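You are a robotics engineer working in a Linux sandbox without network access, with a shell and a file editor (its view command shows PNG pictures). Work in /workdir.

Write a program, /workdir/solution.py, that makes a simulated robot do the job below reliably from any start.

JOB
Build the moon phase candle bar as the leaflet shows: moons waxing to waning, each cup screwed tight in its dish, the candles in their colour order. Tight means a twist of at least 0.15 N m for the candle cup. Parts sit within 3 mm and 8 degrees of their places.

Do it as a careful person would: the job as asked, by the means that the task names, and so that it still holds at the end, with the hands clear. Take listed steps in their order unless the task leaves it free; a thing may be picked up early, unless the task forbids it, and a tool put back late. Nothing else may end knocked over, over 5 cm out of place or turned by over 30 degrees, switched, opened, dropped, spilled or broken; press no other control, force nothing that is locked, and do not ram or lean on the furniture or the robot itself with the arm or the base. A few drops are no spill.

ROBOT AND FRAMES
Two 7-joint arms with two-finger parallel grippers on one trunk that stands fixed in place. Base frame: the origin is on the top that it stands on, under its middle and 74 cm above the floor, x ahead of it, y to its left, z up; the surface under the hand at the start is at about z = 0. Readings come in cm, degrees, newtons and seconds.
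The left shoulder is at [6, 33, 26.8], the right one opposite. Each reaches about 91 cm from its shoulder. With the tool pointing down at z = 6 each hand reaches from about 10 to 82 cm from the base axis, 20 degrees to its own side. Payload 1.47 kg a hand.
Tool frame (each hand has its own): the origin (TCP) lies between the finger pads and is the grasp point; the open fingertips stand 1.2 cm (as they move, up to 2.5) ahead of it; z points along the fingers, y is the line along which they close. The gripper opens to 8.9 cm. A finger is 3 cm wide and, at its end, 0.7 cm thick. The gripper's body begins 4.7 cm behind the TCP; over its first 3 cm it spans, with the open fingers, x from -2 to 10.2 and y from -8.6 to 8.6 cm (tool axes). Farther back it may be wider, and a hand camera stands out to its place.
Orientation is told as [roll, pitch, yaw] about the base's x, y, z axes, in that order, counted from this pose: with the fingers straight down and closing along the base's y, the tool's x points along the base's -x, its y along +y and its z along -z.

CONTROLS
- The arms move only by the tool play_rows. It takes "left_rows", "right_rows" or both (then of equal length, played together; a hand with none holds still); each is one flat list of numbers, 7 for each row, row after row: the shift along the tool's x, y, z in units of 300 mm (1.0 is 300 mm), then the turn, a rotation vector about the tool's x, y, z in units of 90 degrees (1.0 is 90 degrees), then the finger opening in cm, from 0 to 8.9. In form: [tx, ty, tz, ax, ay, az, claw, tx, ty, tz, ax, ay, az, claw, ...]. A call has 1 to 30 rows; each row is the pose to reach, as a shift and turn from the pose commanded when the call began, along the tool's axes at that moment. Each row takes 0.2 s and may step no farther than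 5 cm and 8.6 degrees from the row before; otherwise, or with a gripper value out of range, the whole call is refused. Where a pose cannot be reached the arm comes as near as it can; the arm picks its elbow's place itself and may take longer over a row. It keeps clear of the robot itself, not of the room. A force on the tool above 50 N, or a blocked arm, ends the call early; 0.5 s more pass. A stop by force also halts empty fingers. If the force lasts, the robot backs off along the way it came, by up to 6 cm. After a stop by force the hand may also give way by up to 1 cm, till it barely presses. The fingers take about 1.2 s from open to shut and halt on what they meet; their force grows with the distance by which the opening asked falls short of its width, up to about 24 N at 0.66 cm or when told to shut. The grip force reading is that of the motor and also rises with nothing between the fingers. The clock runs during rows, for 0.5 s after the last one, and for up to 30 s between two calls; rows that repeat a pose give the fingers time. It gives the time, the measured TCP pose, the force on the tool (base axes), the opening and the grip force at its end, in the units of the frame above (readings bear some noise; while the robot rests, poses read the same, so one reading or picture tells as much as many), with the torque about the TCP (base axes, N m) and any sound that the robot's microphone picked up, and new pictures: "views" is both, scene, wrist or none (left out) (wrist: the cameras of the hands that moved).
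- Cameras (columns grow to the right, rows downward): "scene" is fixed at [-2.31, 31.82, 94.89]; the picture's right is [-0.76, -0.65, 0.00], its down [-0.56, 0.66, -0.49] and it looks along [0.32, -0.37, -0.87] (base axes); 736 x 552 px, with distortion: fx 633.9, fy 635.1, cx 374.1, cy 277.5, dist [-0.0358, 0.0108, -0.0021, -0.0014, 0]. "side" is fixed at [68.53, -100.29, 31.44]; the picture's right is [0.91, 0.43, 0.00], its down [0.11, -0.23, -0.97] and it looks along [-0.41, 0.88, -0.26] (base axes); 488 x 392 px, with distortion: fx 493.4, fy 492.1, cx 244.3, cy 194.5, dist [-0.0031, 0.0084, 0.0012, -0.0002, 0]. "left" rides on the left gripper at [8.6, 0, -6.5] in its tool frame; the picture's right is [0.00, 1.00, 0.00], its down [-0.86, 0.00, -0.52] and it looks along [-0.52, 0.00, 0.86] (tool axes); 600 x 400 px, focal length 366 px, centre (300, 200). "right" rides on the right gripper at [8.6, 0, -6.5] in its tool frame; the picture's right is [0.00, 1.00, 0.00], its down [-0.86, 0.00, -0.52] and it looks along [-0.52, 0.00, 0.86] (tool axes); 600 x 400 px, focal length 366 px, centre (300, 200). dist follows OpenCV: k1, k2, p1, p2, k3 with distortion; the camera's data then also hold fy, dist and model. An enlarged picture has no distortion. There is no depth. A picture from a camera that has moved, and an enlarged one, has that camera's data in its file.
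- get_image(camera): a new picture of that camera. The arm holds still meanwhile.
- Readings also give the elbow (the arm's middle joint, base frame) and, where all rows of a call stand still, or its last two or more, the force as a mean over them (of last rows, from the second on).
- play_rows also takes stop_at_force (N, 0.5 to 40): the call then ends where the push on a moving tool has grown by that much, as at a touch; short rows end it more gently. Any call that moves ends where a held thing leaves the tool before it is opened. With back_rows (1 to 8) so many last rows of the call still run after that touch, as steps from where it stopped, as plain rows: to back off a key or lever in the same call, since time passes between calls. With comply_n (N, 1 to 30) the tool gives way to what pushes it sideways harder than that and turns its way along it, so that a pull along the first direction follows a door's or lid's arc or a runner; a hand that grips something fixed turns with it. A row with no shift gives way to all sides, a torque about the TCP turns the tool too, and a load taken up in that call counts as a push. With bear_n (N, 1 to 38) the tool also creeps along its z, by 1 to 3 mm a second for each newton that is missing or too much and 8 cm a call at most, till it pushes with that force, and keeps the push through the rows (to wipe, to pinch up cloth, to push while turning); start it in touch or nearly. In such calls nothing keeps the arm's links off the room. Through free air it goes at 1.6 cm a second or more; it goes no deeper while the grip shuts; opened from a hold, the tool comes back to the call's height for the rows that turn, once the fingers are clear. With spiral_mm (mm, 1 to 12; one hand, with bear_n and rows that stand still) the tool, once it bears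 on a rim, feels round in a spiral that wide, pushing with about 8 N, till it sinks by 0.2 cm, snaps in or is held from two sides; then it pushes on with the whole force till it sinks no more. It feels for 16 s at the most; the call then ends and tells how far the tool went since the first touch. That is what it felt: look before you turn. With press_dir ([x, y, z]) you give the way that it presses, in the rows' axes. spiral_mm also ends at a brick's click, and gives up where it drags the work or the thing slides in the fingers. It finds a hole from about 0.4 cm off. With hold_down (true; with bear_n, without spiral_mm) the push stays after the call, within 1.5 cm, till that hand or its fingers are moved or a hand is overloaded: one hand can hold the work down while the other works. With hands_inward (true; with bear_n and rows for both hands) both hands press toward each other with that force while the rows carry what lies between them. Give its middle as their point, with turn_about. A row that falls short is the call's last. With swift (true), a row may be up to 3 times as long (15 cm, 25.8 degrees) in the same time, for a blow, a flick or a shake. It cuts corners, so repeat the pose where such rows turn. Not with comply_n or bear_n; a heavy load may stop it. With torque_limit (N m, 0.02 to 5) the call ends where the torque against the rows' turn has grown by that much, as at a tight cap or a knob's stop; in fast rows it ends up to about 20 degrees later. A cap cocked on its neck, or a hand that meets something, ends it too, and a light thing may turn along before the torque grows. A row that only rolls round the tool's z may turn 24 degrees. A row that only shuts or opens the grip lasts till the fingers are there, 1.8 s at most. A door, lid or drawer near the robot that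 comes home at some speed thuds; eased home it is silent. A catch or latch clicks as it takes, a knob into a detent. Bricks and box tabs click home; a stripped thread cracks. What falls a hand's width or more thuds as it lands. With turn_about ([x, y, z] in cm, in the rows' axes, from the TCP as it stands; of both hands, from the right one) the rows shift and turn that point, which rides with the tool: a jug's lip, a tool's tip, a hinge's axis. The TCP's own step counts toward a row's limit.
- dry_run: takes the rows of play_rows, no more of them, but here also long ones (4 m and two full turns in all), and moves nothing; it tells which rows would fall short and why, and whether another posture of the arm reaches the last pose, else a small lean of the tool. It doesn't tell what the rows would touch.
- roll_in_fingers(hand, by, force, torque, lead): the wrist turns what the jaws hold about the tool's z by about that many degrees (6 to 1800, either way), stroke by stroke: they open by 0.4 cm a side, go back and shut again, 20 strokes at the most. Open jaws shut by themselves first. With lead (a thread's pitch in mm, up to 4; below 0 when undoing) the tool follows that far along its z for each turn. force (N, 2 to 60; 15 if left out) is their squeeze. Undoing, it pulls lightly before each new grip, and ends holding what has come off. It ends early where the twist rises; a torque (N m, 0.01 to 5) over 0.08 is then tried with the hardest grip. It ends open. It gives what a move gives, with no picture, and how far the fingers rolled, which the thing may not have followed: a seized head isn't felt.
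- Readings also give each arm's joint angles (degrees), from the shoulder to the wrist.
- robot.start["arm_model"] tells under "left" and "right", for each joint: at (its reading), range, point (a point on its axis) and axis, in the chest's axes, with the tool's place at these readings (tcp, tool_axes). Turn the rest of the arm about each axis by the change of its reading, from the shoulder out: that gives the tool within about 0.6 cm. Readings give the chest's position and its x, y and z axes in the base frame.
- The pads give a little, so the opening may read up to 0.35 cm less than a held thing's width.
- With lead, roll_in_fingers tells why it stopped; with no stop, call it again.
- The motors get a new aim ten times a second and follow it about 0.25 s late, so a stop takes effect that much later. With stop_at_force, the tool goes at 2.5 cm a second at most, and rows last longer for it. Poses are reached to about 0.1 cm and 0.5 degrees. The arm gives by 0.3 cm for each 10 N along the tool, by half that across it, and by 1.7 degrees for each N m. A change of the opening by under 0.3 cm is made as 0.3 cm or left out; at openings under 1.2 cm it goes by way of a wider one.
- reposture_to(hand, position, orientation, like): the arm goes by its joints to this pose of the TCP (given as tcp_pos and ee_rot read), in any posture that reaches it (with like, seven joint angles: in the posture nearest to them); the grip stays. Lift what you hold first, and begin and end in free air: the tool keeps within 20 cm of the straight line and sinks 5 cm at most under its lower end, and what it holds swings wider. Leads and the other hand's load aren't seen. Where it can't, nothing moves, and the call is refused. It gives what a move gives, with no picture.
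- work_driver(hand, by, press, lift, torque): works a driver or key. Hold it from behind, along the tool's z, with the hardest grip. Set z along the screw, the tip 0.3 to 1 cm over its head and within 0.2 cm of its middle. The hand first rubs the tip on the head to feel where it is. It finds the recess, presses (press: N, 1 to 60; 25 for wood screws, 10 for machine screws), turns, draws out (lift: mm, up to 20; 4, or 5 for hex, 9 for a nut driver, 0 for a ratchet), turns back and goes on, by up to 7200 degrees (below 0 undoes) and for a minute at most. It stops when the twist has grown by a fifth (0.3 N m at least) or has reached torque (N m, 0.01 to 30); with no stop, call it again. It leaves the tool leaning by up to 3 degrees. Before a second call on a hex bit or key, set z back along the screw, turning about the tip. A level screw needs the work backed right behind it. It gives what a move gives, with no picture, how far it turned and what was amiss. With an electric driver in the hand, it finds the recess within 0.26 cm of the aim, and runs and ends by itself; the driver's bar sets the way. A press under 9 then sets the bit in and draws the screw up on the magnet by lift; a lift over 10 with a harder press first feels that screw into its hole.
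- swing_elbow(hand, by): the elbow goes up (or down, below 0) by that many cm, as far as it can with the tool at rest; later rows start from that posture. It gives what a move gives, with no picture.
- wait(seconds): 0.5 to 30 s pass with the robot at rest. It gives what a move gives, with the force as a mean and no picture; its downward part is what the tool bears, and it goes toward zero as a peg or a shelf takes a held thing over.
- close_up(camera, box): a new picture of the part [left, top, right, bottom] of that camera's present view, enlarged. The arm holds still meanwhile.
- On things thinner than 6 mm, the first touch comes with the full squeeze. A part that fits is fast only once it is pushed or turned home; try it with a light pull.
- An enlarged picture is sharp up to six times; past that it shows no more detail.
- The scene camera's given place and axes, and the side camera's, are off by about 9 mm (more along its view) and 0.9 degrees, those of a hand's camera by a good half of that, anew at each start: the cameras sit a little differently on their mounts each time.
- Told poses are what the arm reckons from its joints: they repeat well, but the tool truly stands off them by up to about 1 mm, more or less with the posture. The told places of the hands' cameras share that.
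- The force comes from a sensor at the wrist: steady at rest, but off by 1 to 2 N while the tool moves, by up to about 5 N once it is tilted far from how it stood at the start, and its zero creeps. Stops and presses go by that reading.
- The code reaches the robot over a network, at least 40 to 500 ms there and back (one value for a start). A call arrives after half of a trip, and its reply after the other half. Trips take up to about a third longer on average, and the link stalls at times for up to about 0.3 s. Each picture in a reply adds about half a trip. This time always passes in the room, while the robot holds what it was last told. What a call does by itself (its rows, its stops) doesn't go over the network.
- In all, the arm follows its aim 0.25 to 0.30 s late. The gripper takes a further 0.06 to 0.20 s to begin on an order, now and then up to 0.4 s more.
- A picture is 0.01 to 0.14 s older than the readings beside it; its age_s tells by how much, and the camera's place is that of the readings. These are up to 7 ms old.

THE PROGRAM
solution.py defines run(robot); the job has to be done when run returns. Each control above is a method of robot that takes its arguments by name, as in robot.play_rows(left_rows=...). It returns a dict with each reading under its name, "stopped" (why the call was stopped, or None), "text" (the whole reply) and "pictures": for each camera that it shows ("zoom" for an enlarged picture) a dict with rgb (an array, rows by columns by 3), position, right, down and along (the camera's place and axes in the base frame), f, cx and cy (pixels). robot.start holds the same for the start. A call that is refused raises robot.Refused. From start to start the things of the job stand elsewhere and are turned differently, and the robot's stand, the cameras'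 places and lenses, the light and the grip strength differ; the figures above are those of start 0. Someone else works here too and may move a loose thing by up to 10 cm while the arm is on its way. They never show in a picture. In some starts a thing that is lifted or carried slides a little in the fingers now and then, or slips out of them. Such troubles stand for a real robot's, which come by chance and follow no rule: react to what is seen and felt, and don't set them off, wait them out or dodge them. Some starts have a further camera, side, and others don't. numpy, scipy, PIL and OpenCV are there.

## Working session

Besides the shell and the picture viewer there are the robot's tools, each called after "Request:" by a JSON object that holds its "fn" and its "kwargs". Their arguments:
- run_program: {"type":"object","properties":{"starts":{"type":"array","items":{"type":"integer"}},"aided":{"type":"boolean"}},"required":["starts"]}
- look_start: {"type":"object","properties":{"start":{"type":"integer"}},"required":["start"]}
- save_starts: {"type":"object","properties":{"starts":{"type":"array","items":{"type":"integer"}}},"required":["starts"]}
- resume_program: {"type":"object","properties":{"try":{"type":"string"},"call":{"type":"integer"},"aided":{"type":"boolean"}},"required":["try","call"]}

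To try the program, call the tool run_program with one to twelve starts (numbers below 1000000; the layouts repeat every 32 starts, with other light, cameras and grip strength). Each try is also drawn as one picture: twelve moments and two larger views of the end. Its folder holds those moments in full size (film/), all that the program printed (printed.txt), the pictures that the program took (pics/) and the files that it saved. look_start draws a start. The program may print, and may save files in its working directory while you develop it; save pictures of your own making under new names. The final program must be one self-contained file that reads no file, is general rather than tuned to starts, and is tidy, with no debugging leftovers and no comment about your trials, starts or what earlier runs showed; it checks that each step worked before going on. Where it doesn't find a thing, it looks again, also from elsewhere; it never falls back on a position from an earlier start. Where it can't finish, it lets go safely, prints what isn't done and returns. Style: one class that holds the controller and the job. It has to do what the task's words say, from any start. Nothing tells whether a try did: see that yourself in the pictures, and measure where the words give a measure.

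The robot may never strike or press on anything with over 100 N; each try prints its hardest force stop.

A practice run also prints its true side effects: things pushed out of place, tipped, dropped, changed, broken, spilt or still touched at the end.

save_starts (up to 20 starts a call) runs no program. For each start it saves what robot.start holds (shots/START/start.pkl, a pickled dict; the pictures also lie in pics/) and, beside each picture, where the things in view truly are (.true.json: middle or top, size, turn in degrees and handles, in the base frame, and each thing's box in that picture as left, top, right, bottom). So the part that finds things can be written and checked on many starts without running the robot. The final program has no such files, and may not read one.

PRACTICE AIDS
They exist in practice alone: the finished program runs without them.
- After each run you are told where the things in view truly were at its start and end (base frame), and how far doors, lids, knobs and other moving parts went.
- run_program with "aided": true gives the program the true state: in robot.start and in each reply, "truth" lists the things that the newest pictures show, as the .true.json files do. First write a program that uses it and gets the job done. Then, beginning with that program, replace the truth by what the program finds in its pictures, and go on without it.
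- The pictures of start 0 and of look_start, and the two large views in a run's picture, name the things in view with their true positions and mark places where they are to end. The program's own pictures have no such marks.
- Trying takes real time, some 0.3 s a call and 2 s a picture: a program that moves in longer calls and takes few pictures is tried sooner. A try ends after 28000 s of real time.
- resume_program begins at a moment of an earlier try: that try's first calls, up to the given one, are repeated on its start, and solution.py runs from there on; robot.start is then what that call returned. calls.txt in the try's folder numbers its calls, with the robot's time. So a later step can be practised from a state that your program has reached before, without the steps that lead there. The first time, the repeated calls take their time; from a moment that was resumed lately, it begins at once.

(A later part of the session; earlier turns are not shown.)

View /workdir/tmp/m.png

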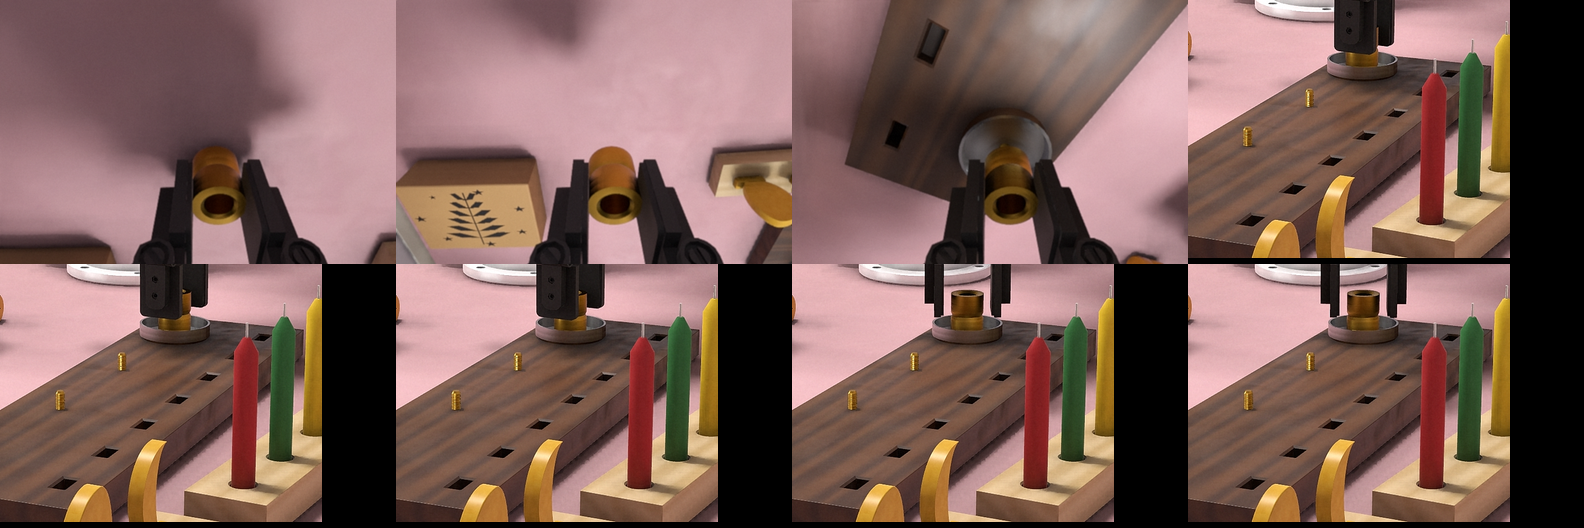

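```bash
cd /workdir; ls; cat exp2lib.py; cat vis.py
```

```text
cal0.py
exp2lib.py
explib.py
model0.py
mont.py
pics
runs
shots
solution.py
start0
tmp
vis.py
import numpy as np, cv2, pickle
from scipy.spatial.transform import Rotation as Rot
np.set_printoptions(precision=2, suppress=True, linewidth=200)
R0 = np.diag([-1., 1., -1.]); UP = np.array([0, 0, 1.])
def rpy2R(rpy): return Rot.from_euler('xyz', rpy, degrees=True).as_matrix() @ R0
def R2rpy(R): return Rot.from_matrix(R @ R0.T).as_euler('xyz', degrees=True)
def Rz(a): return Rot.from_euler('z', a, degrees=True).as_matrix()
def RV(v): return Rot.from_rotvec(v, degrees=True).as_matrix()
def rv(R): return Rot.from_matrix(R).as_rotvec(degrees=True)
def down(cam, tilt=0): return Rz(cam + 180) @ R0 @ Rot.from_euler('y', tilt, degrees=True).as_matrix()
def cs(a): return np.array([np.cos(np.radians(a)), np.sin(np.radians(a)), 0])
def wrap(a): return (a + 180) % 360 - 180
class X:
    def __init__(s, robot):
        s.r = robot; s.last = robot.start; s.model = robot.start.get('arm_model')
        s.claw = {h: min(8.9, s.last[h+'_grip_width']) for h in ('left','right')}
        s.aim = {h: s.pose(h) for h in s.claw}
    def pose(s, h): return np.array(s.last[h+'_tcp_pos'], float), rpy2R(s.last[h+'_ee_rot'])
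    def note(s, rep):
        if 'left_tcp_pos' in rep: s.last = rep
        return rep
    def fk(s, h, q):
        m = s.model[h]; R = np.eye(3); t = np.array([0, 0, 26.8]); ax = []; pt = []
        for a, p, d in zip(np.array(m['axis']), np.array(m['point']), np.array(q) - m['at']):
            ax.append(R @ a); pt.append(R @ p + t); Q = RV(a / np.linalg.norm(a) * d); t = t + R @ (p - Q @ p); R = R @ Q
        return R @ m['tcp'] + t, R @ np.array(m['tool_axes']).T, np.array(ax), np.array(pt)
    def ik(s, h, p, R):
        sg = 1 if h == 'right' else -1
        az = np.degrees(np.arctan2(p[1] + 33*sg, p[0] - 6)); cam = np.degrees(np.arctan2(-R[0,1], R[1,1])) + 180
        q = np.array([az*sg, -10, 0, 130, 0, 60, wrap(az - cam)*sg])
        for i in range(100):
            P, Q, ax, pt = s.fk(h, q); e = np.r_[p - P, np.radians(rv(R @ Q.T))*30, -np.radians(q[2])*10]
            J = np.vstack([np.cross(ax, P - pt).T, ax.T*30, np.eye(7)[2]*10])
            dq = np.degrees(np.linalg.solve(J.T@J + np.eye(7)*1, J.T@e)); q = q + dq*min(1, 15/abs(dq).max())
            if abs(dq).max() < .01: break
        return q
    def show(s, h, tag=''):
        r = s.last; p, R = s.pose(h); a, A = s.aim[h]
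        print(tag, 't', r['t'], p, 'err', p - a, rv(R @ A.T), 'F', r[h+'_ft_force'], 'T', r[h+'_wrist_torque'], 'w', r[h+'_grip_width'], r[h+'_gripper_force'], (r["stopped"] or "")[:70],
              [l for l in r['text'].split('\n') if not l.startswith(("left_", "right_", "t:", "chest", "stopped in", "stops so")) and 'joints allow' not in l] or '')
    def rep(s, h, p, R):
        p = np.array(p, float); q = s.ik(h, p, R)
        s.note(s.r.reposture_to(hand=h, position=p.tolist(), orientation=R2rpy(R).tolist(), like=q.tolist())); s.aim[h] = (p, R)
        s.show(h, 'rep'); print('     q', q, np.array(s.last[h+'_joint angles']) - q)
    def move(s, h, p=None, R=None, claw=None, step=4.5, astep=8.0, hold=0, tag='mv', **kw):
        p0, Ra = s.aim[h]
        R = Ra if R is None else R; p = p0 if p is None else np.array(p, float)
        if claw is not None: s.claw[h] = claw
        d = Ra.T @ (p - p0); w = rv(Ra.T @ R)
        n = int(max(1, np.ceil(np.linalg.norm(d)/step), np.ceil(np.linalg.norm(w)/astep)))
        rows = []
        for i in list(range(1, n+1)) + [n]*hold: rows += list(d*i/n/30) + list(w*i/n/90) + [s.claw[h]]
        rep = s.note(s.r.play_rows(**{h+'_rows': [float(x) for x in rows]}, **kw)); s.aim[h] = (p, R)
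        if tag: s.show(h, tag)
        if rep['stopped'] or 'bear_n' in kw: s.aim[h] = s.pose(h)
        return rep
    def by(s, h, d, **kw): return s.move(h, s.aim[h][0] + d, **kw)
    def wait(s, h, t=0.5): s.note(s.r.wait(seconds=t)); s.show(h, 'wait')
    def save(s, name, pic, h):
        pic = dict(pic)
        if h in s.claw: pic.update(tcp=s.pose(h), hand=h, grip=s.last[h+'_grip_width'])
        cv2.imwrite(name+'.png', pic['rgb'][..., ::-1]); pickle.dump(pic, open(name+'.pkl', 'wb')); return pic
    def img(s, cam, name): return s.save(name, s.r.get_image(camera=cam)['pictures'][cam], cam)
    def zoom(s, cam, box, name): return s.save(name, s.r.close_up(camera=cam, box=box)['pictures']['zoom'], cam)
BAR = np.array([26.73, -11.49, 2.2]); BY = -88.08
def onbar(x, y, z=0): return BAR + Rz(BY) @ [x, y, z]
import numpy as np, cv2, pickle, json
def proj(pic, P):
    d = np.asarray(P, float) - pic['position']; z = d @ pic['along']
    x = d @ pic['right'] / z; y = d @ pic['down'] / z
    if pic.get('dist') is not None:
        k1,k2,p1,p2,k3 = pic['dist']; r2 = x*x+y*y; s = 1+k1*r2+k2*r2*r2+k3*r2**3
        x, y = x*s+2*p1*x*y+p2*(r2+2*x*x), y*s+p1*(r2+2*y*y)+2*p2*x*y
    u = pic['cx']+pic['f']*x; v = pic['cy']+pic.get('fy',pic['f'])*y
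    return np.stack([np.where(z>0,u,-1e4), np.where(z>0,v,-1e4)], -1)
def ortho(pic, z=0, xr=(-25,85), yr=(-125,125), res=0.33):
    xs = np.arange(xr[1], xr[0], -res); ys = np.arange(yr[1], yr[0], -res)
    X, Y = np.meshgrid(xs, ys, indexing='ij')
    uv = proj(pic, np.stack([X, Y, X*0+z], -1)).astype(np.float32)
    return cv2.remap(pic['rgb'], uv[...,0], uv[...,1], cv2.INTER_LINEAR)
def plane_view(pic, O, U, V, ur, vr, res, grid=1.0):
    us = np.arange(ur[0], ur[1], res); vs = np.arange(vr[1], vr[0], -res)
    A, B = np.meshgrid(us, vs)
    uv = proj(pic, np.asarray(O,float) + A[...,None]*np.asarray(U,float) + B[...,None]*np.asarray(V,float)).astype(np.float32)
    o = cv2.remap(pic['rgb'], uv[...,0], uv[...,1], cv2.INTER_CUBIC)[...,::-1].copy()
    if grid:
        for u in np.arange(np.ceil(ur[0]/grid)*grid, ur[1], grid):
            for v in np.arange(np.ceil(vr[0]/grid)*grid, vr[1], grid):
                cv2.circle(o,(int(round((u-ur[0])/res)),int(round((vr[1]-v)/res))),1,(0,255,0) if abs(u)>1e-6 and abs(v)>1e-6 else (255,0,0),-1)
    return o
def L(f): return pickle.load(open(f,'rb'))
def cs(a): return np.array([np.cos(np.radians(a)), np.sin(np.radians(a)), 0])
from scipy.spatial.transform import Rotation as Rot
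CN=Rot.from_euler('ZXY',[90,-31.12,0],degrees=True).as_matrix()
CAL0={'right':[0.265,-0.102,-1.294,0.174,-0.366,0.13],'left':[-0.977,0.26,0.099,-0.365,0.281,0.143]}
def fix(p,h=None):
    h=h or p['hand']; d=np.array(CAL0[h]); p=dict(p)
    P0=p['tcp'][0]+p['tcp'][1]@[8.62,0,-6.46]; C0=p['tcp'][1]@CN
    p['position']=P0+C0@d[:3]; C=C0@Rot.from_rotvec(d[3:],degrees=True).as_matrix()
    p['right'],p['down'],p['along']=C.T; p['cx']-=.5; p['cy']-=.5
    return p
```

```bash
cd /workdir; cat cal0.py; cat solution.py; cat mont.py; ls runs; ls shots/0 shots/0/pics
```

```text
from vis import *
from explib import *
from scipy.optimize import least_squares
from scipy.ndimage import map_coordinates
import sys
np.set_printoptions(precision=3,suppress=True,linewidth=200)
pics=[L(f'runs/007_start0/v{k:02d}.pkl') for k in range(18)]
mode=sys.argv[1]
CN=Rot.from_euler('ZXY',[90,-31.12,0],degrees=True).as_matrix()
for p in pics:
    if mode=='cam': p['P0']=p['position']; p['C0']=np.stack([p['right'],p['down'],p['along']],1)
    else: p['P0']=p['tcp'][0]+p['tcp'][1]@[8.62,0,-6.46]; p['C0']=p['tcp'][1]@CN
    g=cv2.GaussianBlur(p['rgb'].astype(np.float32),(0,0),0.6)
    p['g']=g
names='bx by yaw Lx Ly H sp sy sl sw tp ty tr f k1 z0'.split()
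x0=np.r_[[26.5,-11.5,-88,21,5.8,2.2,5.75,3.7,1.05,0.55,10,-2.2,0.27,1,0,0],np.zeros(12)]
def cam(p,x):
    d=x[16:22] if p['hand']=='right' else x[22:28]
    return p['P0']+p['C0']@d[:3], p['C0']@Rot.from_rotvec(d[3:],degrees=True).as_matrix()
def pr(p,x,Q):
    P,C=cam(p,x); d=(Q-P)@C; xy=d[:,:2]/d[:,2:]; xy=xy*(1+x[14]*(xy**2).sum(1,keepdims=True))
    return xy*p['f']*x[13]+[p['cx']-.5,p['cy']-.5]
def model(p,x,xref):
    def W(x): return Rz(x[2]),np.array([x[0],x[1],x[15]])
    R,T=W(xref); c=R.T@(cam(p,xref)[0]-T)
    Lx,Ly,H=x[3:6]; pts=[];tan=[];out=[];kind=[]
    for ax,sg in[(0,1),(0,-1),(1,1),(1,-1)]:
        e=[Lx,Ly]; vis=c[ax]*sg>xref[3+ax]
        for t in np.linspace(-.93,.93,14 if ax==0 else 40):
            q=[0,0,0 if vis else H]; q[ax]=sg*e[ax]; q[1-ax]=t*e[1-ax]
            pts.append(q); tan.append(np.eye(3)[1-ax]); out.append(np.eye(3)[ax]*sg); kind.append(1 if vis else 0)
    for i in range(7):
        for ax,sg in[(0,1),(0,-1),(1,1),(1,-1)]:
            if c[ax]*sg < ([(i-3)*xref[6],xref[7]][ax])*sg+0.0: continue
            for t in ([0] if ax==0 else [-.5,0,.5]):
                q=np.array([(i-3)*x[6],x[7],H]); e=x[8:10]; q[ax]+=sg*e[ax]; q[1-ax]+=t*e[1-ax]
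                pts.append(q); tan.append(np.eye(3)[1-ax]); out.append(np.eye(3)[ax]*sg); kind.append(2)
    for i in range(4):
        s=np.array([(i-1.5)*x[10],x[11],H]); v=np.array([(i-1.5)*xref[10],xref[11],0])-c; v[2]=0; v/=np.linalg.norm(v); n=np.array([-v[1],v[0],0])
        for sg in(1,-1):
            for z in(.3,.6,.9):
                pts.append(s+sg*n*x[12]+[0,0,z]); tan.append([0,0,1]); out.append(sg*n); kind.append(3)
    R,T=W(x)
    return np.array(pts)@R.T+T,np.array(tan)@R.T,np.array(out)@R.T,np.array(kind)
x=x0.copy()
free=[i for i in range(28) if i not in (3,15)]
if len(sys.argv)>2: free=[i for i in free if i not in (13,14)]
for reach in [14,9,6,4,3,2,2]:
    obs=[]
    for p in pics:
        Q,T,O,K=model(p,x,x); uv=pr(p,x,Q); t=pr(p,x,Q+.01*T)-uv; n=t[:,::-1]*[1,-1]; n/=np.linalg.norm(n,axis=1,keepdims=True)
        n*=np.sign(((pr(p,x,Q+.01*O)-uv)*n).sum(1))[:,None]
        s=np.arange(-reach-1,reach+1.01,.25); S=uv[:,None]+s[None,:,None]*n[:,None]
        prof=cv2.remap(p['g'],S[...,0].astype(np.float32),S[...,1].astype(np.float32),cv2.INTER_CUBIC)
        F=np.where((K==3)[:,None],-(prof[...,0]+prof[...,1]-2*prof[...,2]),prof.sum(2))
        d=F[:,4:]-F[:,:-4]; j=d[:,1:-1].argmax(1)+1; r=np.arange(len(j)); a,b,c=d[r,j-1],d[r,j],d[r,j+1]
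        off=s[j+2]+.25*np.clip((a-c)/(2*(a-2*b+c)-1e-9),-1,1)
        fin=(uv[:,1]>265)&(abs(abs(uv[:,0]-300)-190)<80)
        ok=(uv[:,0]>reach+2)&(uv[:,0]<597-reach)&(uv[:,1]>reach+2)&(uv[:,1]<397-reach)&~fin&(b>np.where(K<2,50,15))&((K<2)|(reach<7))
        obs.append((ok,uv+off[:,None]*n,n,K))
    xref=x.copy()
    def res(v):
        y=xref.copy(); y[free]=v
        return np.concatenate([((pr(p,y,model(p,y,xref)[0])-m)*n).sum(1)[ok] for p,(ok,m,n,K) in zip(pics,obs)]+[(v-x0[free])*(3 if reach>5 else .05)*np.where(np.isin(free,[13,14]),30,1)])
    r=least_squares(res,x[free],loss='soft_l1',f_scale=.5,max_nfev=6); x[free]=r.x
print(dict(zip(names,x[:16].round(3).tolist())),x[16:22],x[22:],'mad',np.median(abs(r.fun)))
for k,(p,(ok,m,n,K)) in enumerate(zip(pics,obs)):
    e=((pr(p,x,model(p,x,xref)[0])-m)*n).sum(1)
    print(k,[(round(float(np.median(e[ok&(K==j)])),2),round(float(np.median(abs(e[ok&(K==j)]))),2)) for j in range(4) if (ok&(K==j)).any()])
print('per view shift of bar (mm) and cam-tcp discrepancy at bar (mm)')
E=[];D=[]
for k,(p,(ok,m,n,K)) in enumerate(zip(pics,obs)):
    Q=model(p,x,xref)[0]; c=np.array([x[0],x[1],2.2])
    def res(v): return ((pr(p,x,(Q-c)@Rot.from_rotvec(v[3:],degrees=True).as_matrix().T+c+v[:3])-m)*n).sum(1)[ok&(K!=1)]
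    r=least_squares(res,np.zeros(6),loss='soft_l1',f_scale=.3)
    Pa,Ca=p['position'],np.stack([p['right'],p['down'],p['along']],1); Pb,Cb=p['tcp'][0]+p['tcp'][1]@[8.62,0,-6.46],p['tcp'][1]@CN
    d=Pa+Ca@(Cb.T@(c-Pb))-c
    print(k,r.x[:3]*10,r.x[3:],'%.2f'%np.median(abs(r.fun)),d*10,Rot.from_matrix(Ca@Cb.T).as_rotvec(degrees=True), (Pa-Pb)*10); E.append(r.x[:3]*10);D.append(d*10)
E=np.array(E);D=np.array(D);print(E.std(0),D.std(0),(E*D).sum(0)/(D*D).sum(0))
import numpy as np, cv2, pickle
from scipy.spatial.transform import Rotation as Rot
np.set_printoptions(precision=2, suppress=True, linewidth=200)
R0 = np.diag([-1., 1., -1.]); UP = np.array([0, 0, 1.])
def rpy2R(rpy): return Rot.from_euler('xyz', rpy, degrees=True).as_matrix() @ R0
def R2rpy(R): return Rot.from_matrix(R @ R0.T).as_euler('xyz', degrees=True)
def Rz(a): return Rot.from_euler('z', a, degrees=True).as_matrix()
def RV(v): return Rot.from_rotvec(v, degrees=True).as_matrix()
def rv(R): return Rot.from_matrix(R).as_rotvec(degrees=True)
def down(cam, tilt=0): return Rz(cam + 180) @ R0 @ Rot.from_euler('y', tilt, degrees=True).as_matrix()
def cs(a): return np.array([np.cos(np.radians(a)), np.sin(np.radians(a)), 0])
def wrap(a): return (a + 180) % 360 - 180
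class X:
    def __init__(s, robot):
        s.r = robot; s.last = robot.start; s.model = robot.start.get('arm_model')
        s.claw = {h: min(8.9, s.last[h+'_grip_width']) for h in ('left','right')}
        s.aim = {h: s.pose(h) for h in s.claw}
    def pose(s, h): return np.array(s.last[h+'_tcp_pos'], float), rpy2R(s.last[h+'_ee_rot'])
    def note(s, rep):
        if 'left_tcp_pos' in rep: s.last = rep
        return rep
    def fk(s, h, q):
        m = s.model[h]; R = np.eye(3); t = np.array([0, 0, 26.8]); ax = []; pt = []
        for a, p, d in zip(np.array(m['axis']), np.array(m['point']), np.array(q) - m['at']):
            ax.append(R @ a); pt.append(R @ p + t); Q = RV(a / np.linalg.norm(a) * d); t = t + R @ (p - Q @ p); R = R @ Q
        return R @ m['tcp'] + t, R @ np.array(m['tool_axes']).T, np.array(ax), np.array(pt)
    def ik(s, h, p, R):
        sg = 1 if h == 'right' else -1
        az = np.degrees(np.arctan2(p[1] + 33*sg, p[0] - 6)); cam = np.degrees(np.arctan2(-R[0,1], R[1,1])) + 180
        q = np.array([az*sg, -10, 0, 130, 0, 60, wrap(az - cam)*sg])
        for i in range(100):
            P, Q, ax, pt = s.fk(h, q); e = np.r_[p - P, np.radians(rv(R @ Q.T))*30, -np.radians(q[2])*10]
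            J = np.vstack([np.cross(ax, P - pt).T, ax.T*30, np.eye(7)[2]*10])
            dq = np.degrees(np.linalg.solve(J.T@J + np.eye(7)*1, J.T@e)); q = q + dq*min(1, 15/abs(dq).max())
            if abs(dq).max() < .01: break
        return q
    def show(s, h, tag=''):
        r = s.last; p, R = s.pose(h); a, A = s.aim[h]
        print(tag, 't', r['t'], p, 'err', p - a, rv(R @ A.T), 'F', r[h+'_ft_force'], 'T', r[h+'_wrist_torque'], 'w', r[h+'_grip_width'], r[h+'_gripper_force'], (r["stopped"] or "")[:70],
              [l for l in r['text'].split('\n') if not l.startswith(("left_", "right_", "t:", "chest", "stopped in", "stops so")) and 'joints allow' not in l] or '')
    def rep(s, h, p, R):
        p = np.array(p, float); q = s.ik(h, p, R)
        s.note(s.r.reposture_to(hand=h, position=p.tolist(), orientation=R2rpy(R).tolist(), like=q.tolist())); s.aim[h] = (p, R)
        s.show(h, 'rep'); print('     q', q, np.array(s.last[h+'_joint angles']) - q)
    def move(s, h, p=None, R=None, claw=None, step=4.5, astep=8.0, hold=0, tag='mv', **kw):
        p0, Ra = s.aim[h]
        R = Ra if R is None else R; p = p0 if p is None else np.array(p, float)
        if claw is not None: s.claw[h] = claw
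        d = Ra.T @ (p - p0); w = rv(Ra.T @ R)
        n = int(max(1, np.ceil(np.linalg.norm(d)/step), np.ceil(np.linalg.norm(w)/astep)))
        rows = []
        for i in list(range(1, n+1)) + [n]*hold: rows += list(d*i/n/30) + list(w*i/n/90) + [s.claw[h]]
        rep = s.note(s.r.play_rows(**{h+'_rows': [float(x) for x in rows]}, **kw)); s.aim[h] = (p, R)
        if tag: s.show(h, tag)
        if rep['stopped'] or 'bear_n' in kw: s.aim[h] = s.pose(h)
        return rep
    def by(s, h, d, **kw): return s.move(h, s.aim[h][0] + d, **kw)
    def wait(s, h, t=0.5): s.note(s.r.wait(seconds=t)); s.show(h, 'wait')
    def save(s, name, pic, h):
        pic = dict(pic)
        if h in s.claw: pic.update(tcp=s.pose(h), hand=h, grip=s.last[h+'_grip_width'])
        cv2.imwrite(name+'.png', pic['rgb'][..., ::-1]); pickle.dump(pic, open(name+'.pkl', 'wb')); return pic
    def img(s, cam, name): return s.save(name, s.r.get_image(camera=cam)['pictures'][cam], cam)
    def zoom(s, cam, box, name): return s.save(name, s.r.close_up(camera=cam, box=box)['pictures']['zoom'], cam)
BAR = np.array([26.73, -11.49, 2.2]); BY = -88.08
def onbar(x, y, z=0): return BAR + Rz(BY) @ [x, y, z]
def run(robot):
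    x = X(robot); h = 'left'
    c = np.array([47.15, 31.0, 0]); s = onbar(-15, -2.6)
    x.rep(h, c + 12*UP, down(0)); x.move(h, claw=4.5, tag='')
    x.move(h, c + 3.95*UP, tag=''); x.move(h, claw=0, tag='shut'); x.img(h, 'a1')
    x.by(h, [0, 0, 10], tag=''); x.img(h, 'a2')
    x.rep(h, s + 12*UP, down(-60)); x.move(h, s + 5.6*UP, tag=''); x.img(h, 'a3')
    x.move(h, s + 4.0*UP, stop_at_force=3, tag='cup')
    x.move(h, hold=4, bear_n=5, spiral_mm=3, tag='spiral')
    for i in range(4):
        p, R = x.aim[h]
        x.move(h, R=R @ RV([0, 0, 30]), bear_n=4, torque_limit=0.2, tag='turn')
    x.zoom('side', [200, 170, 300, 250], 'a4')
    for i in range(4):
        x.note(robot.roll_in_fingers(hand=h, by=360, force=20, torque=0.22, lead=1.0)); x.show(h, 'roll'); print(x.last['left_joint angles'])
        x.zoom('side', [200, 170, 300, 250], 'b%d' % i)
import sys
from PIL import Image
# usage: mont.py out cols [-r] [-s scale] files...
a=sys.argv[1:]; out=a[0]; cols=int(a[1]); a=a[2:]; rot=False; sc=1
while a[0] in('-r','-s'):
    if a[0]=='-r': rot=True; a=a[1:]
    else: sc=float(a[1]); a=a[2:]
ims=[Image.open(f).convert('RGB') for f in a]
if rot: ims=[i.rotate(180) for i in ims]
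if sc!=1: ims=[i.resize((int(i.width*sc),int(i.height*sc)),Image.LANCZOS) for i in ims]
w=max(i.width for i in ims);h=max(i.height for i in ims)
M=Image.new('RGB',(w*cols,h*((len(ims)+cols-1)//cols)))
for k,i in enumerate(ims): M.paste(i,(w*(k%cols),h*(k//cols)))
M.save(out)
003_start0
004_start0
005_start0
006_start0
007_start0
008_start0
009_start0
010_start0
011_start0
012_start0
shots/0:
pics
start.pkl

shots/0/pics:
000_left.json
000_left.png
000_left.true.json
000_right.json
000_right.png
000_right.true.json
000_scene.json
000_scene.png
000_scene.true.json
000_side.json
000_side.png
000_side.true.json
```

View /workdir/start0/pics/000_scene.png

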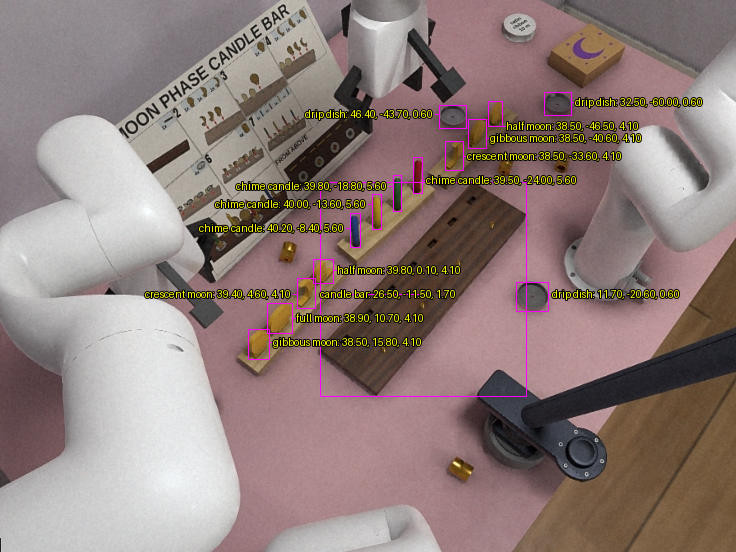

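```bash
cd /workdir; python -c "
import pickle,json
s=pickle.load(open('shots/0/start.pkl','rb'))
print(s.keys()); print(json.dumps(s['arm_model']))
print(open('shots/0/pics/000_scene.true.json').read()[:2500])
print({k:(v.keys()) for k,v in s['pictures'].items()})
"; ls runs/004_start0 runs/009_start0 runs/010_start0 runs/011_start0 runs/012_start0 runs/008_start0
```

```text
dict_keys(['stopped', 'text', 't', 'left_tcp_pos', 'left_ee_rot', 'left_ft_force', 'left_wrist_torque', 'left_grip_width', 'left_gripper_force', 'left_joint angles', 'left_elbow', 'right_tcp_pos', 'right_ee_rot', 'right_ft_force', 'right_wrist_torque', 'right_grip_width', 'right_gripper_force', 'right_joint angles', 'right_elbow', 'chest position', 'chest axes', 'pictures', 'arm_model'])
{"left": {"at": [36.89, -23.97, -17.12, 132.04, -7.26, 71.13, -156.46], "range": [[-175.0, 175.0], [-116.0, 118.0], [-175.0, 175.0], [-3.0, 181.0], [-175.0, 175.0], [-95.0, 178.0], [-175.0, 175.0]], "point": [[6.0, 33.0, 0.0], [6.0, 33.0, 0.0], [-3.52, 40.15, 26.78], [1.07, 38.63, 28.81], [33.46, 25.6, 25.01], [33.46, 25.6, 25.01], [40.42, 22.56, 15.31]], "axis": [[0.0, 0.0, -1.0], [0.6003, 0.7998, 0.0], [0.325, -0.2439, -0.9137], [0.3586, 0.9258, -0.1196], [-0.8676, 0.3778, 0.3234], [0.3993, 0.9168, -0.0001], [0.0001, 0.0001, 1.0]], "slides": [false, false, false, false, false, false, false], "tcp": [40.42, 22.56, 0.33], "tool_axes": [[-1.0, -0.0002, 0.0001], [-0.0002, 1.0, -0.0001], [-0.0001, -0.0001, -1.0]]}, "right": {"at": [60.01, -23.29, -21.51, 118.35, -8.37, 83.63, -138.92], "range": [[-175.0, 175.0], [-116.0, 118.0], [-175.0, 175.0], [-3.0, 181.0], [-175.0, 175.0], [-95.0, 178.0], [-175.0, 175.0]], "point": [[6.0, -33.0, 0.0], [6.0, -33.0, 0.0], [0.21, -43.03, 26.92], [4.12, -40.11, 28.85], [31.17, -18.04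, 32.62], [31.17, -18.04, 32.62], [36.89, -13.06, 22.9]], "axis": [[0.0, 0.0, 1.0], [-0.8661, 0.4999, 0.0], [-0.1976, -0.3425, 0.9185], [-0.6374, 0.7567, 0.145], [0.7493, 0.6527, -0.1124], [-0.6568, 0.7541, 0.0003], [-0.0013, -0.0007, -1.0]], "slides": [false, false, false, false, false, false, false], "tcp": [36.87, -13.07, 7.92], "tool_axes": [[-1.0, 0.0004, 0.0013], [0.0004, 1.0, -0.0007], [-0.0013, -0.0007, -1.0]]}}
{"time_s": 0.0, "things": [{"name": "candle bar", "centre": [26.5, -11.5, 1.7], "size": [42.0, 11.6, 3.4], "yaw": -88.0, "tilt": 0, "foot_top_z": [0.0, 3.4], "box": [320, 182, 526, 396]}, {"name": "crescent moon", "centre": [39.4, 4.6, 4.1], "size": [3.9, 1.0, 6.4], "yaw": -85.0, "tilt": 0, "foot_top_z": [0.9, 7.3], "box": [297, 278, 315, 308]}, {"name": "half moon", "centre": [38.5, -46.5, 4.1], "size": [3.9, 1.0, 6.4], "yaw": 90.0, "tilt": 0, "foot_top_z": [0.9, 7.3], "box": [488, 101, 502, 126]}, {"name": "gibbous moon", "centre": [38.5, 15.8, 4.1], "size": [3.9, 1.0, 6.4], "yaw": -85.0, "tilt": 0, "foot_top_z": [0.9, 7.3], "box": [248, 329, 269, 359]}, {"name": "full moon", "centre": [38.9, 10.7, 4.1], "size": [5.0, 1.0, 6.4], "yaw": -85.0, "tilt": 0, "foot_top_z": [0.9, 7.3], "box": [267, 303, 292, 333]}, {"name": "gibbous moon", "centre": [38.5, -40.6, 4.1], "size": [3.9, 1.0, 6.4], "yaw": -90.0, "tilt": 0, "foot_top_z": [0.9, 7.3], "box": [468, 119, 486, 148]}, {"name": "half moon", "centre": [39.8, 0.1, 4.1], "size": [3.9, 1.0, 6.4], "yaw": 95.0, "tilt": 0, "foot_top_z": [0.9, 7.3], "box": [313, 259, 333, 283]}, {"name": "crescent moon", "centre": [38.5, -33.6, 4.1], "size": [3.9, 1.0, 6.4], "yaw": -90.0, "tilt": 0, "foot_top_z": [0.9, 7.3], "box": [445, 141, 463, 170]}, {"name": "drip dish", "centre": [38.8, 28.7, 0.6], "size": [5.2, 5.2, 1.1], "yaw":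 -113.0, "tilt": 0, "foot_top_z": [0.0, 1.1]}, {"name": "drip dish", "centre": [11.7, -20.6, 0.6], "size": [5.2, 5.2, 1.1], "yaw": -16.0, "tilt": 0, "foot_top_z": [0.0, 1.1], "box": [516, 282, 548, 311]}, {"name": "drip dish", "centre": [46.4, -43.7, 0.6], "size": [5.2, 5.2, 1.1], "yaw": 52.0, "tilt": 0, "foot_top_z": [0.0, 1.1], "box": [439, 105, 466, 128]}, {"name": "drip dish", "centre": [32.5, -60.0, 0.6], "size": [5.2, 5.2, 1.1], "yaw": 168.0, "tilt": 0, "foot_top_z": [0.0, 1.1], "box": [544, 92, 571, 115]}, {"name": "chime candle", "centre": [39.8, -18.8, 5.6], "size": [1.3, 1.3, 10.0], "yaw": -92.0, "tilt": 0, "foot_top_z": [0.6, 10.6], "box": [393, 175, 401, 211]}, {"name": "chime candle", "centre": [40.0, -13.6, 5.6], "size": [1.3, 1.3, 10.0], "yaw": -92.0, "tilt": 0, "foot_top_z": [0.6, 10.6], "box": [372, 194, 381, 229]}, {"name": "chime candle", "centre": [39.5, -24.0, 5.6], "size": [1.3, 1.3, 10.0], "yaw": -92.0, "tilt": 0, "foot_top_z": [0.6, 10.6], "box": [413, 157, 422, 193]}, {"name": "chime candle", "centre": [40.2, -8.4, 5.6], "size": [1.3, 1.3, 10.0], "yaw": -92.0, "tilt": 0, "foot
{'scene': dict_keys(['position', 'right', 'down', 'along', 'f', 'cx', 'cy', 'fy', 'dist', 'model', 'age_s', 'rgb']), 'right': dict_keys(['position', 'right', 'down', 'along', 'f', 'cx', 'cy', 'age_s', 'rgb']), 'left': dict_keys(['position', 'right', 'down', 'along', 'f', 'cx', 'cy', 'age_s', 'rgb']), 'side': dict_keys(['position', 'right', 'down', 'along', 'f', 'cx', 'cy', 'fy', 'dist', 'model', 'age_s', 'rgb'])}
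runs/004_start0:
a.pkl
a.png
b.pkl
b.png
b0.pkl
b0.png
b1.pkl
b1.png
b2.pkl
b2.png
b3.pkl
b3.png
c.pkl
c.png
c0.pkl
c0.png
calls.txt
d.pkl
d.png
d0.pkl
d0.png
d1.pkl
d1.png
d2.pkl
d2.png
e.pkl
e.png
f.pkl
f.png
f0.pkl
f0.png
f1.pkl
f1.png
film
film.png
l1.pkl
l1.png
l2.pkl
l2.png
pics
printed.txt
solution.py

runs/008_start0:
a0.pkl
a0.png
a1.pkl
a1.png
a2.pkl
a2.png
a3.pkl
a3.png
a4.pkl
a4.png
a5.pkl
a5.png
a6.pkl
a6.png
a7.pkl
a7.png
a8.pkl
a8.png
a9.pkl
a9.png
b0.pkl
b0.png
calls.txt
film
film.png
pics
printed.txt
solution.py

runs/009_start0:
a0.pkl
a0.png
a1.pkl
a1.png
a2.pkl
a2.png
a3.pkl
a3.png
a4.pkl
a4.png
a5.pkl
a5.png
a6.pkl
a6.png
a7.pkl
a7.png
a8.pkl
a8.png
a9.pkl
a9.png
b0.pkl
b0.png
b1.pkl
b1.png
calls.txt
film
film.png
pics
printed.txt
solution.py

runs/010_start0:
a0.pkl
a0.png
a00.pkl
a00.png
a01.pkl
a01.png
a02.pkl
a02.png
a1.pkl
a1.png
a2.pkl
a2.png
a3.pkl
a3.png
a6.pkl
a6.png
a8.pkl
a8.png
a9.pkl
a9.png
b0.pkl
b0.png
b1.pkl
b1.png
calls.txt
film
film.png
pics
printed.txt
solution.py

runs/011_start0:
a1.pkl
a1.png
a2.pkl
a2.png
a3.pkl
a3.png
a4.pkl
a4.png
calls.txt
film
film.png
pics
printed.txt
solution.py

runs/012_start0:
a1.pkl
a1.png
a2.pkl
a2.png
a3.pkl
a3.png
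a4.pkl
a4.png
b0.pkl
b0.png
b1.pkl
b1.png
b2.pkl
b2.png
b3.pkl
b3.png
calls.txt
film
film.png
pics
printed.txt
solution.py
```

```bash
cd /workdir; python mont.py tmp/m.png 3 runs/004_start0/{a,b,c,d,e,f,l1,l2,b0}.png; python mont.py tmp/m2.png 3 runs/012_start0/a{1,2,3}.png runs/011_start0/a{1,2,3}.png runs/008_start0/a{3,5,7}.png
```

```text
(no output)
```

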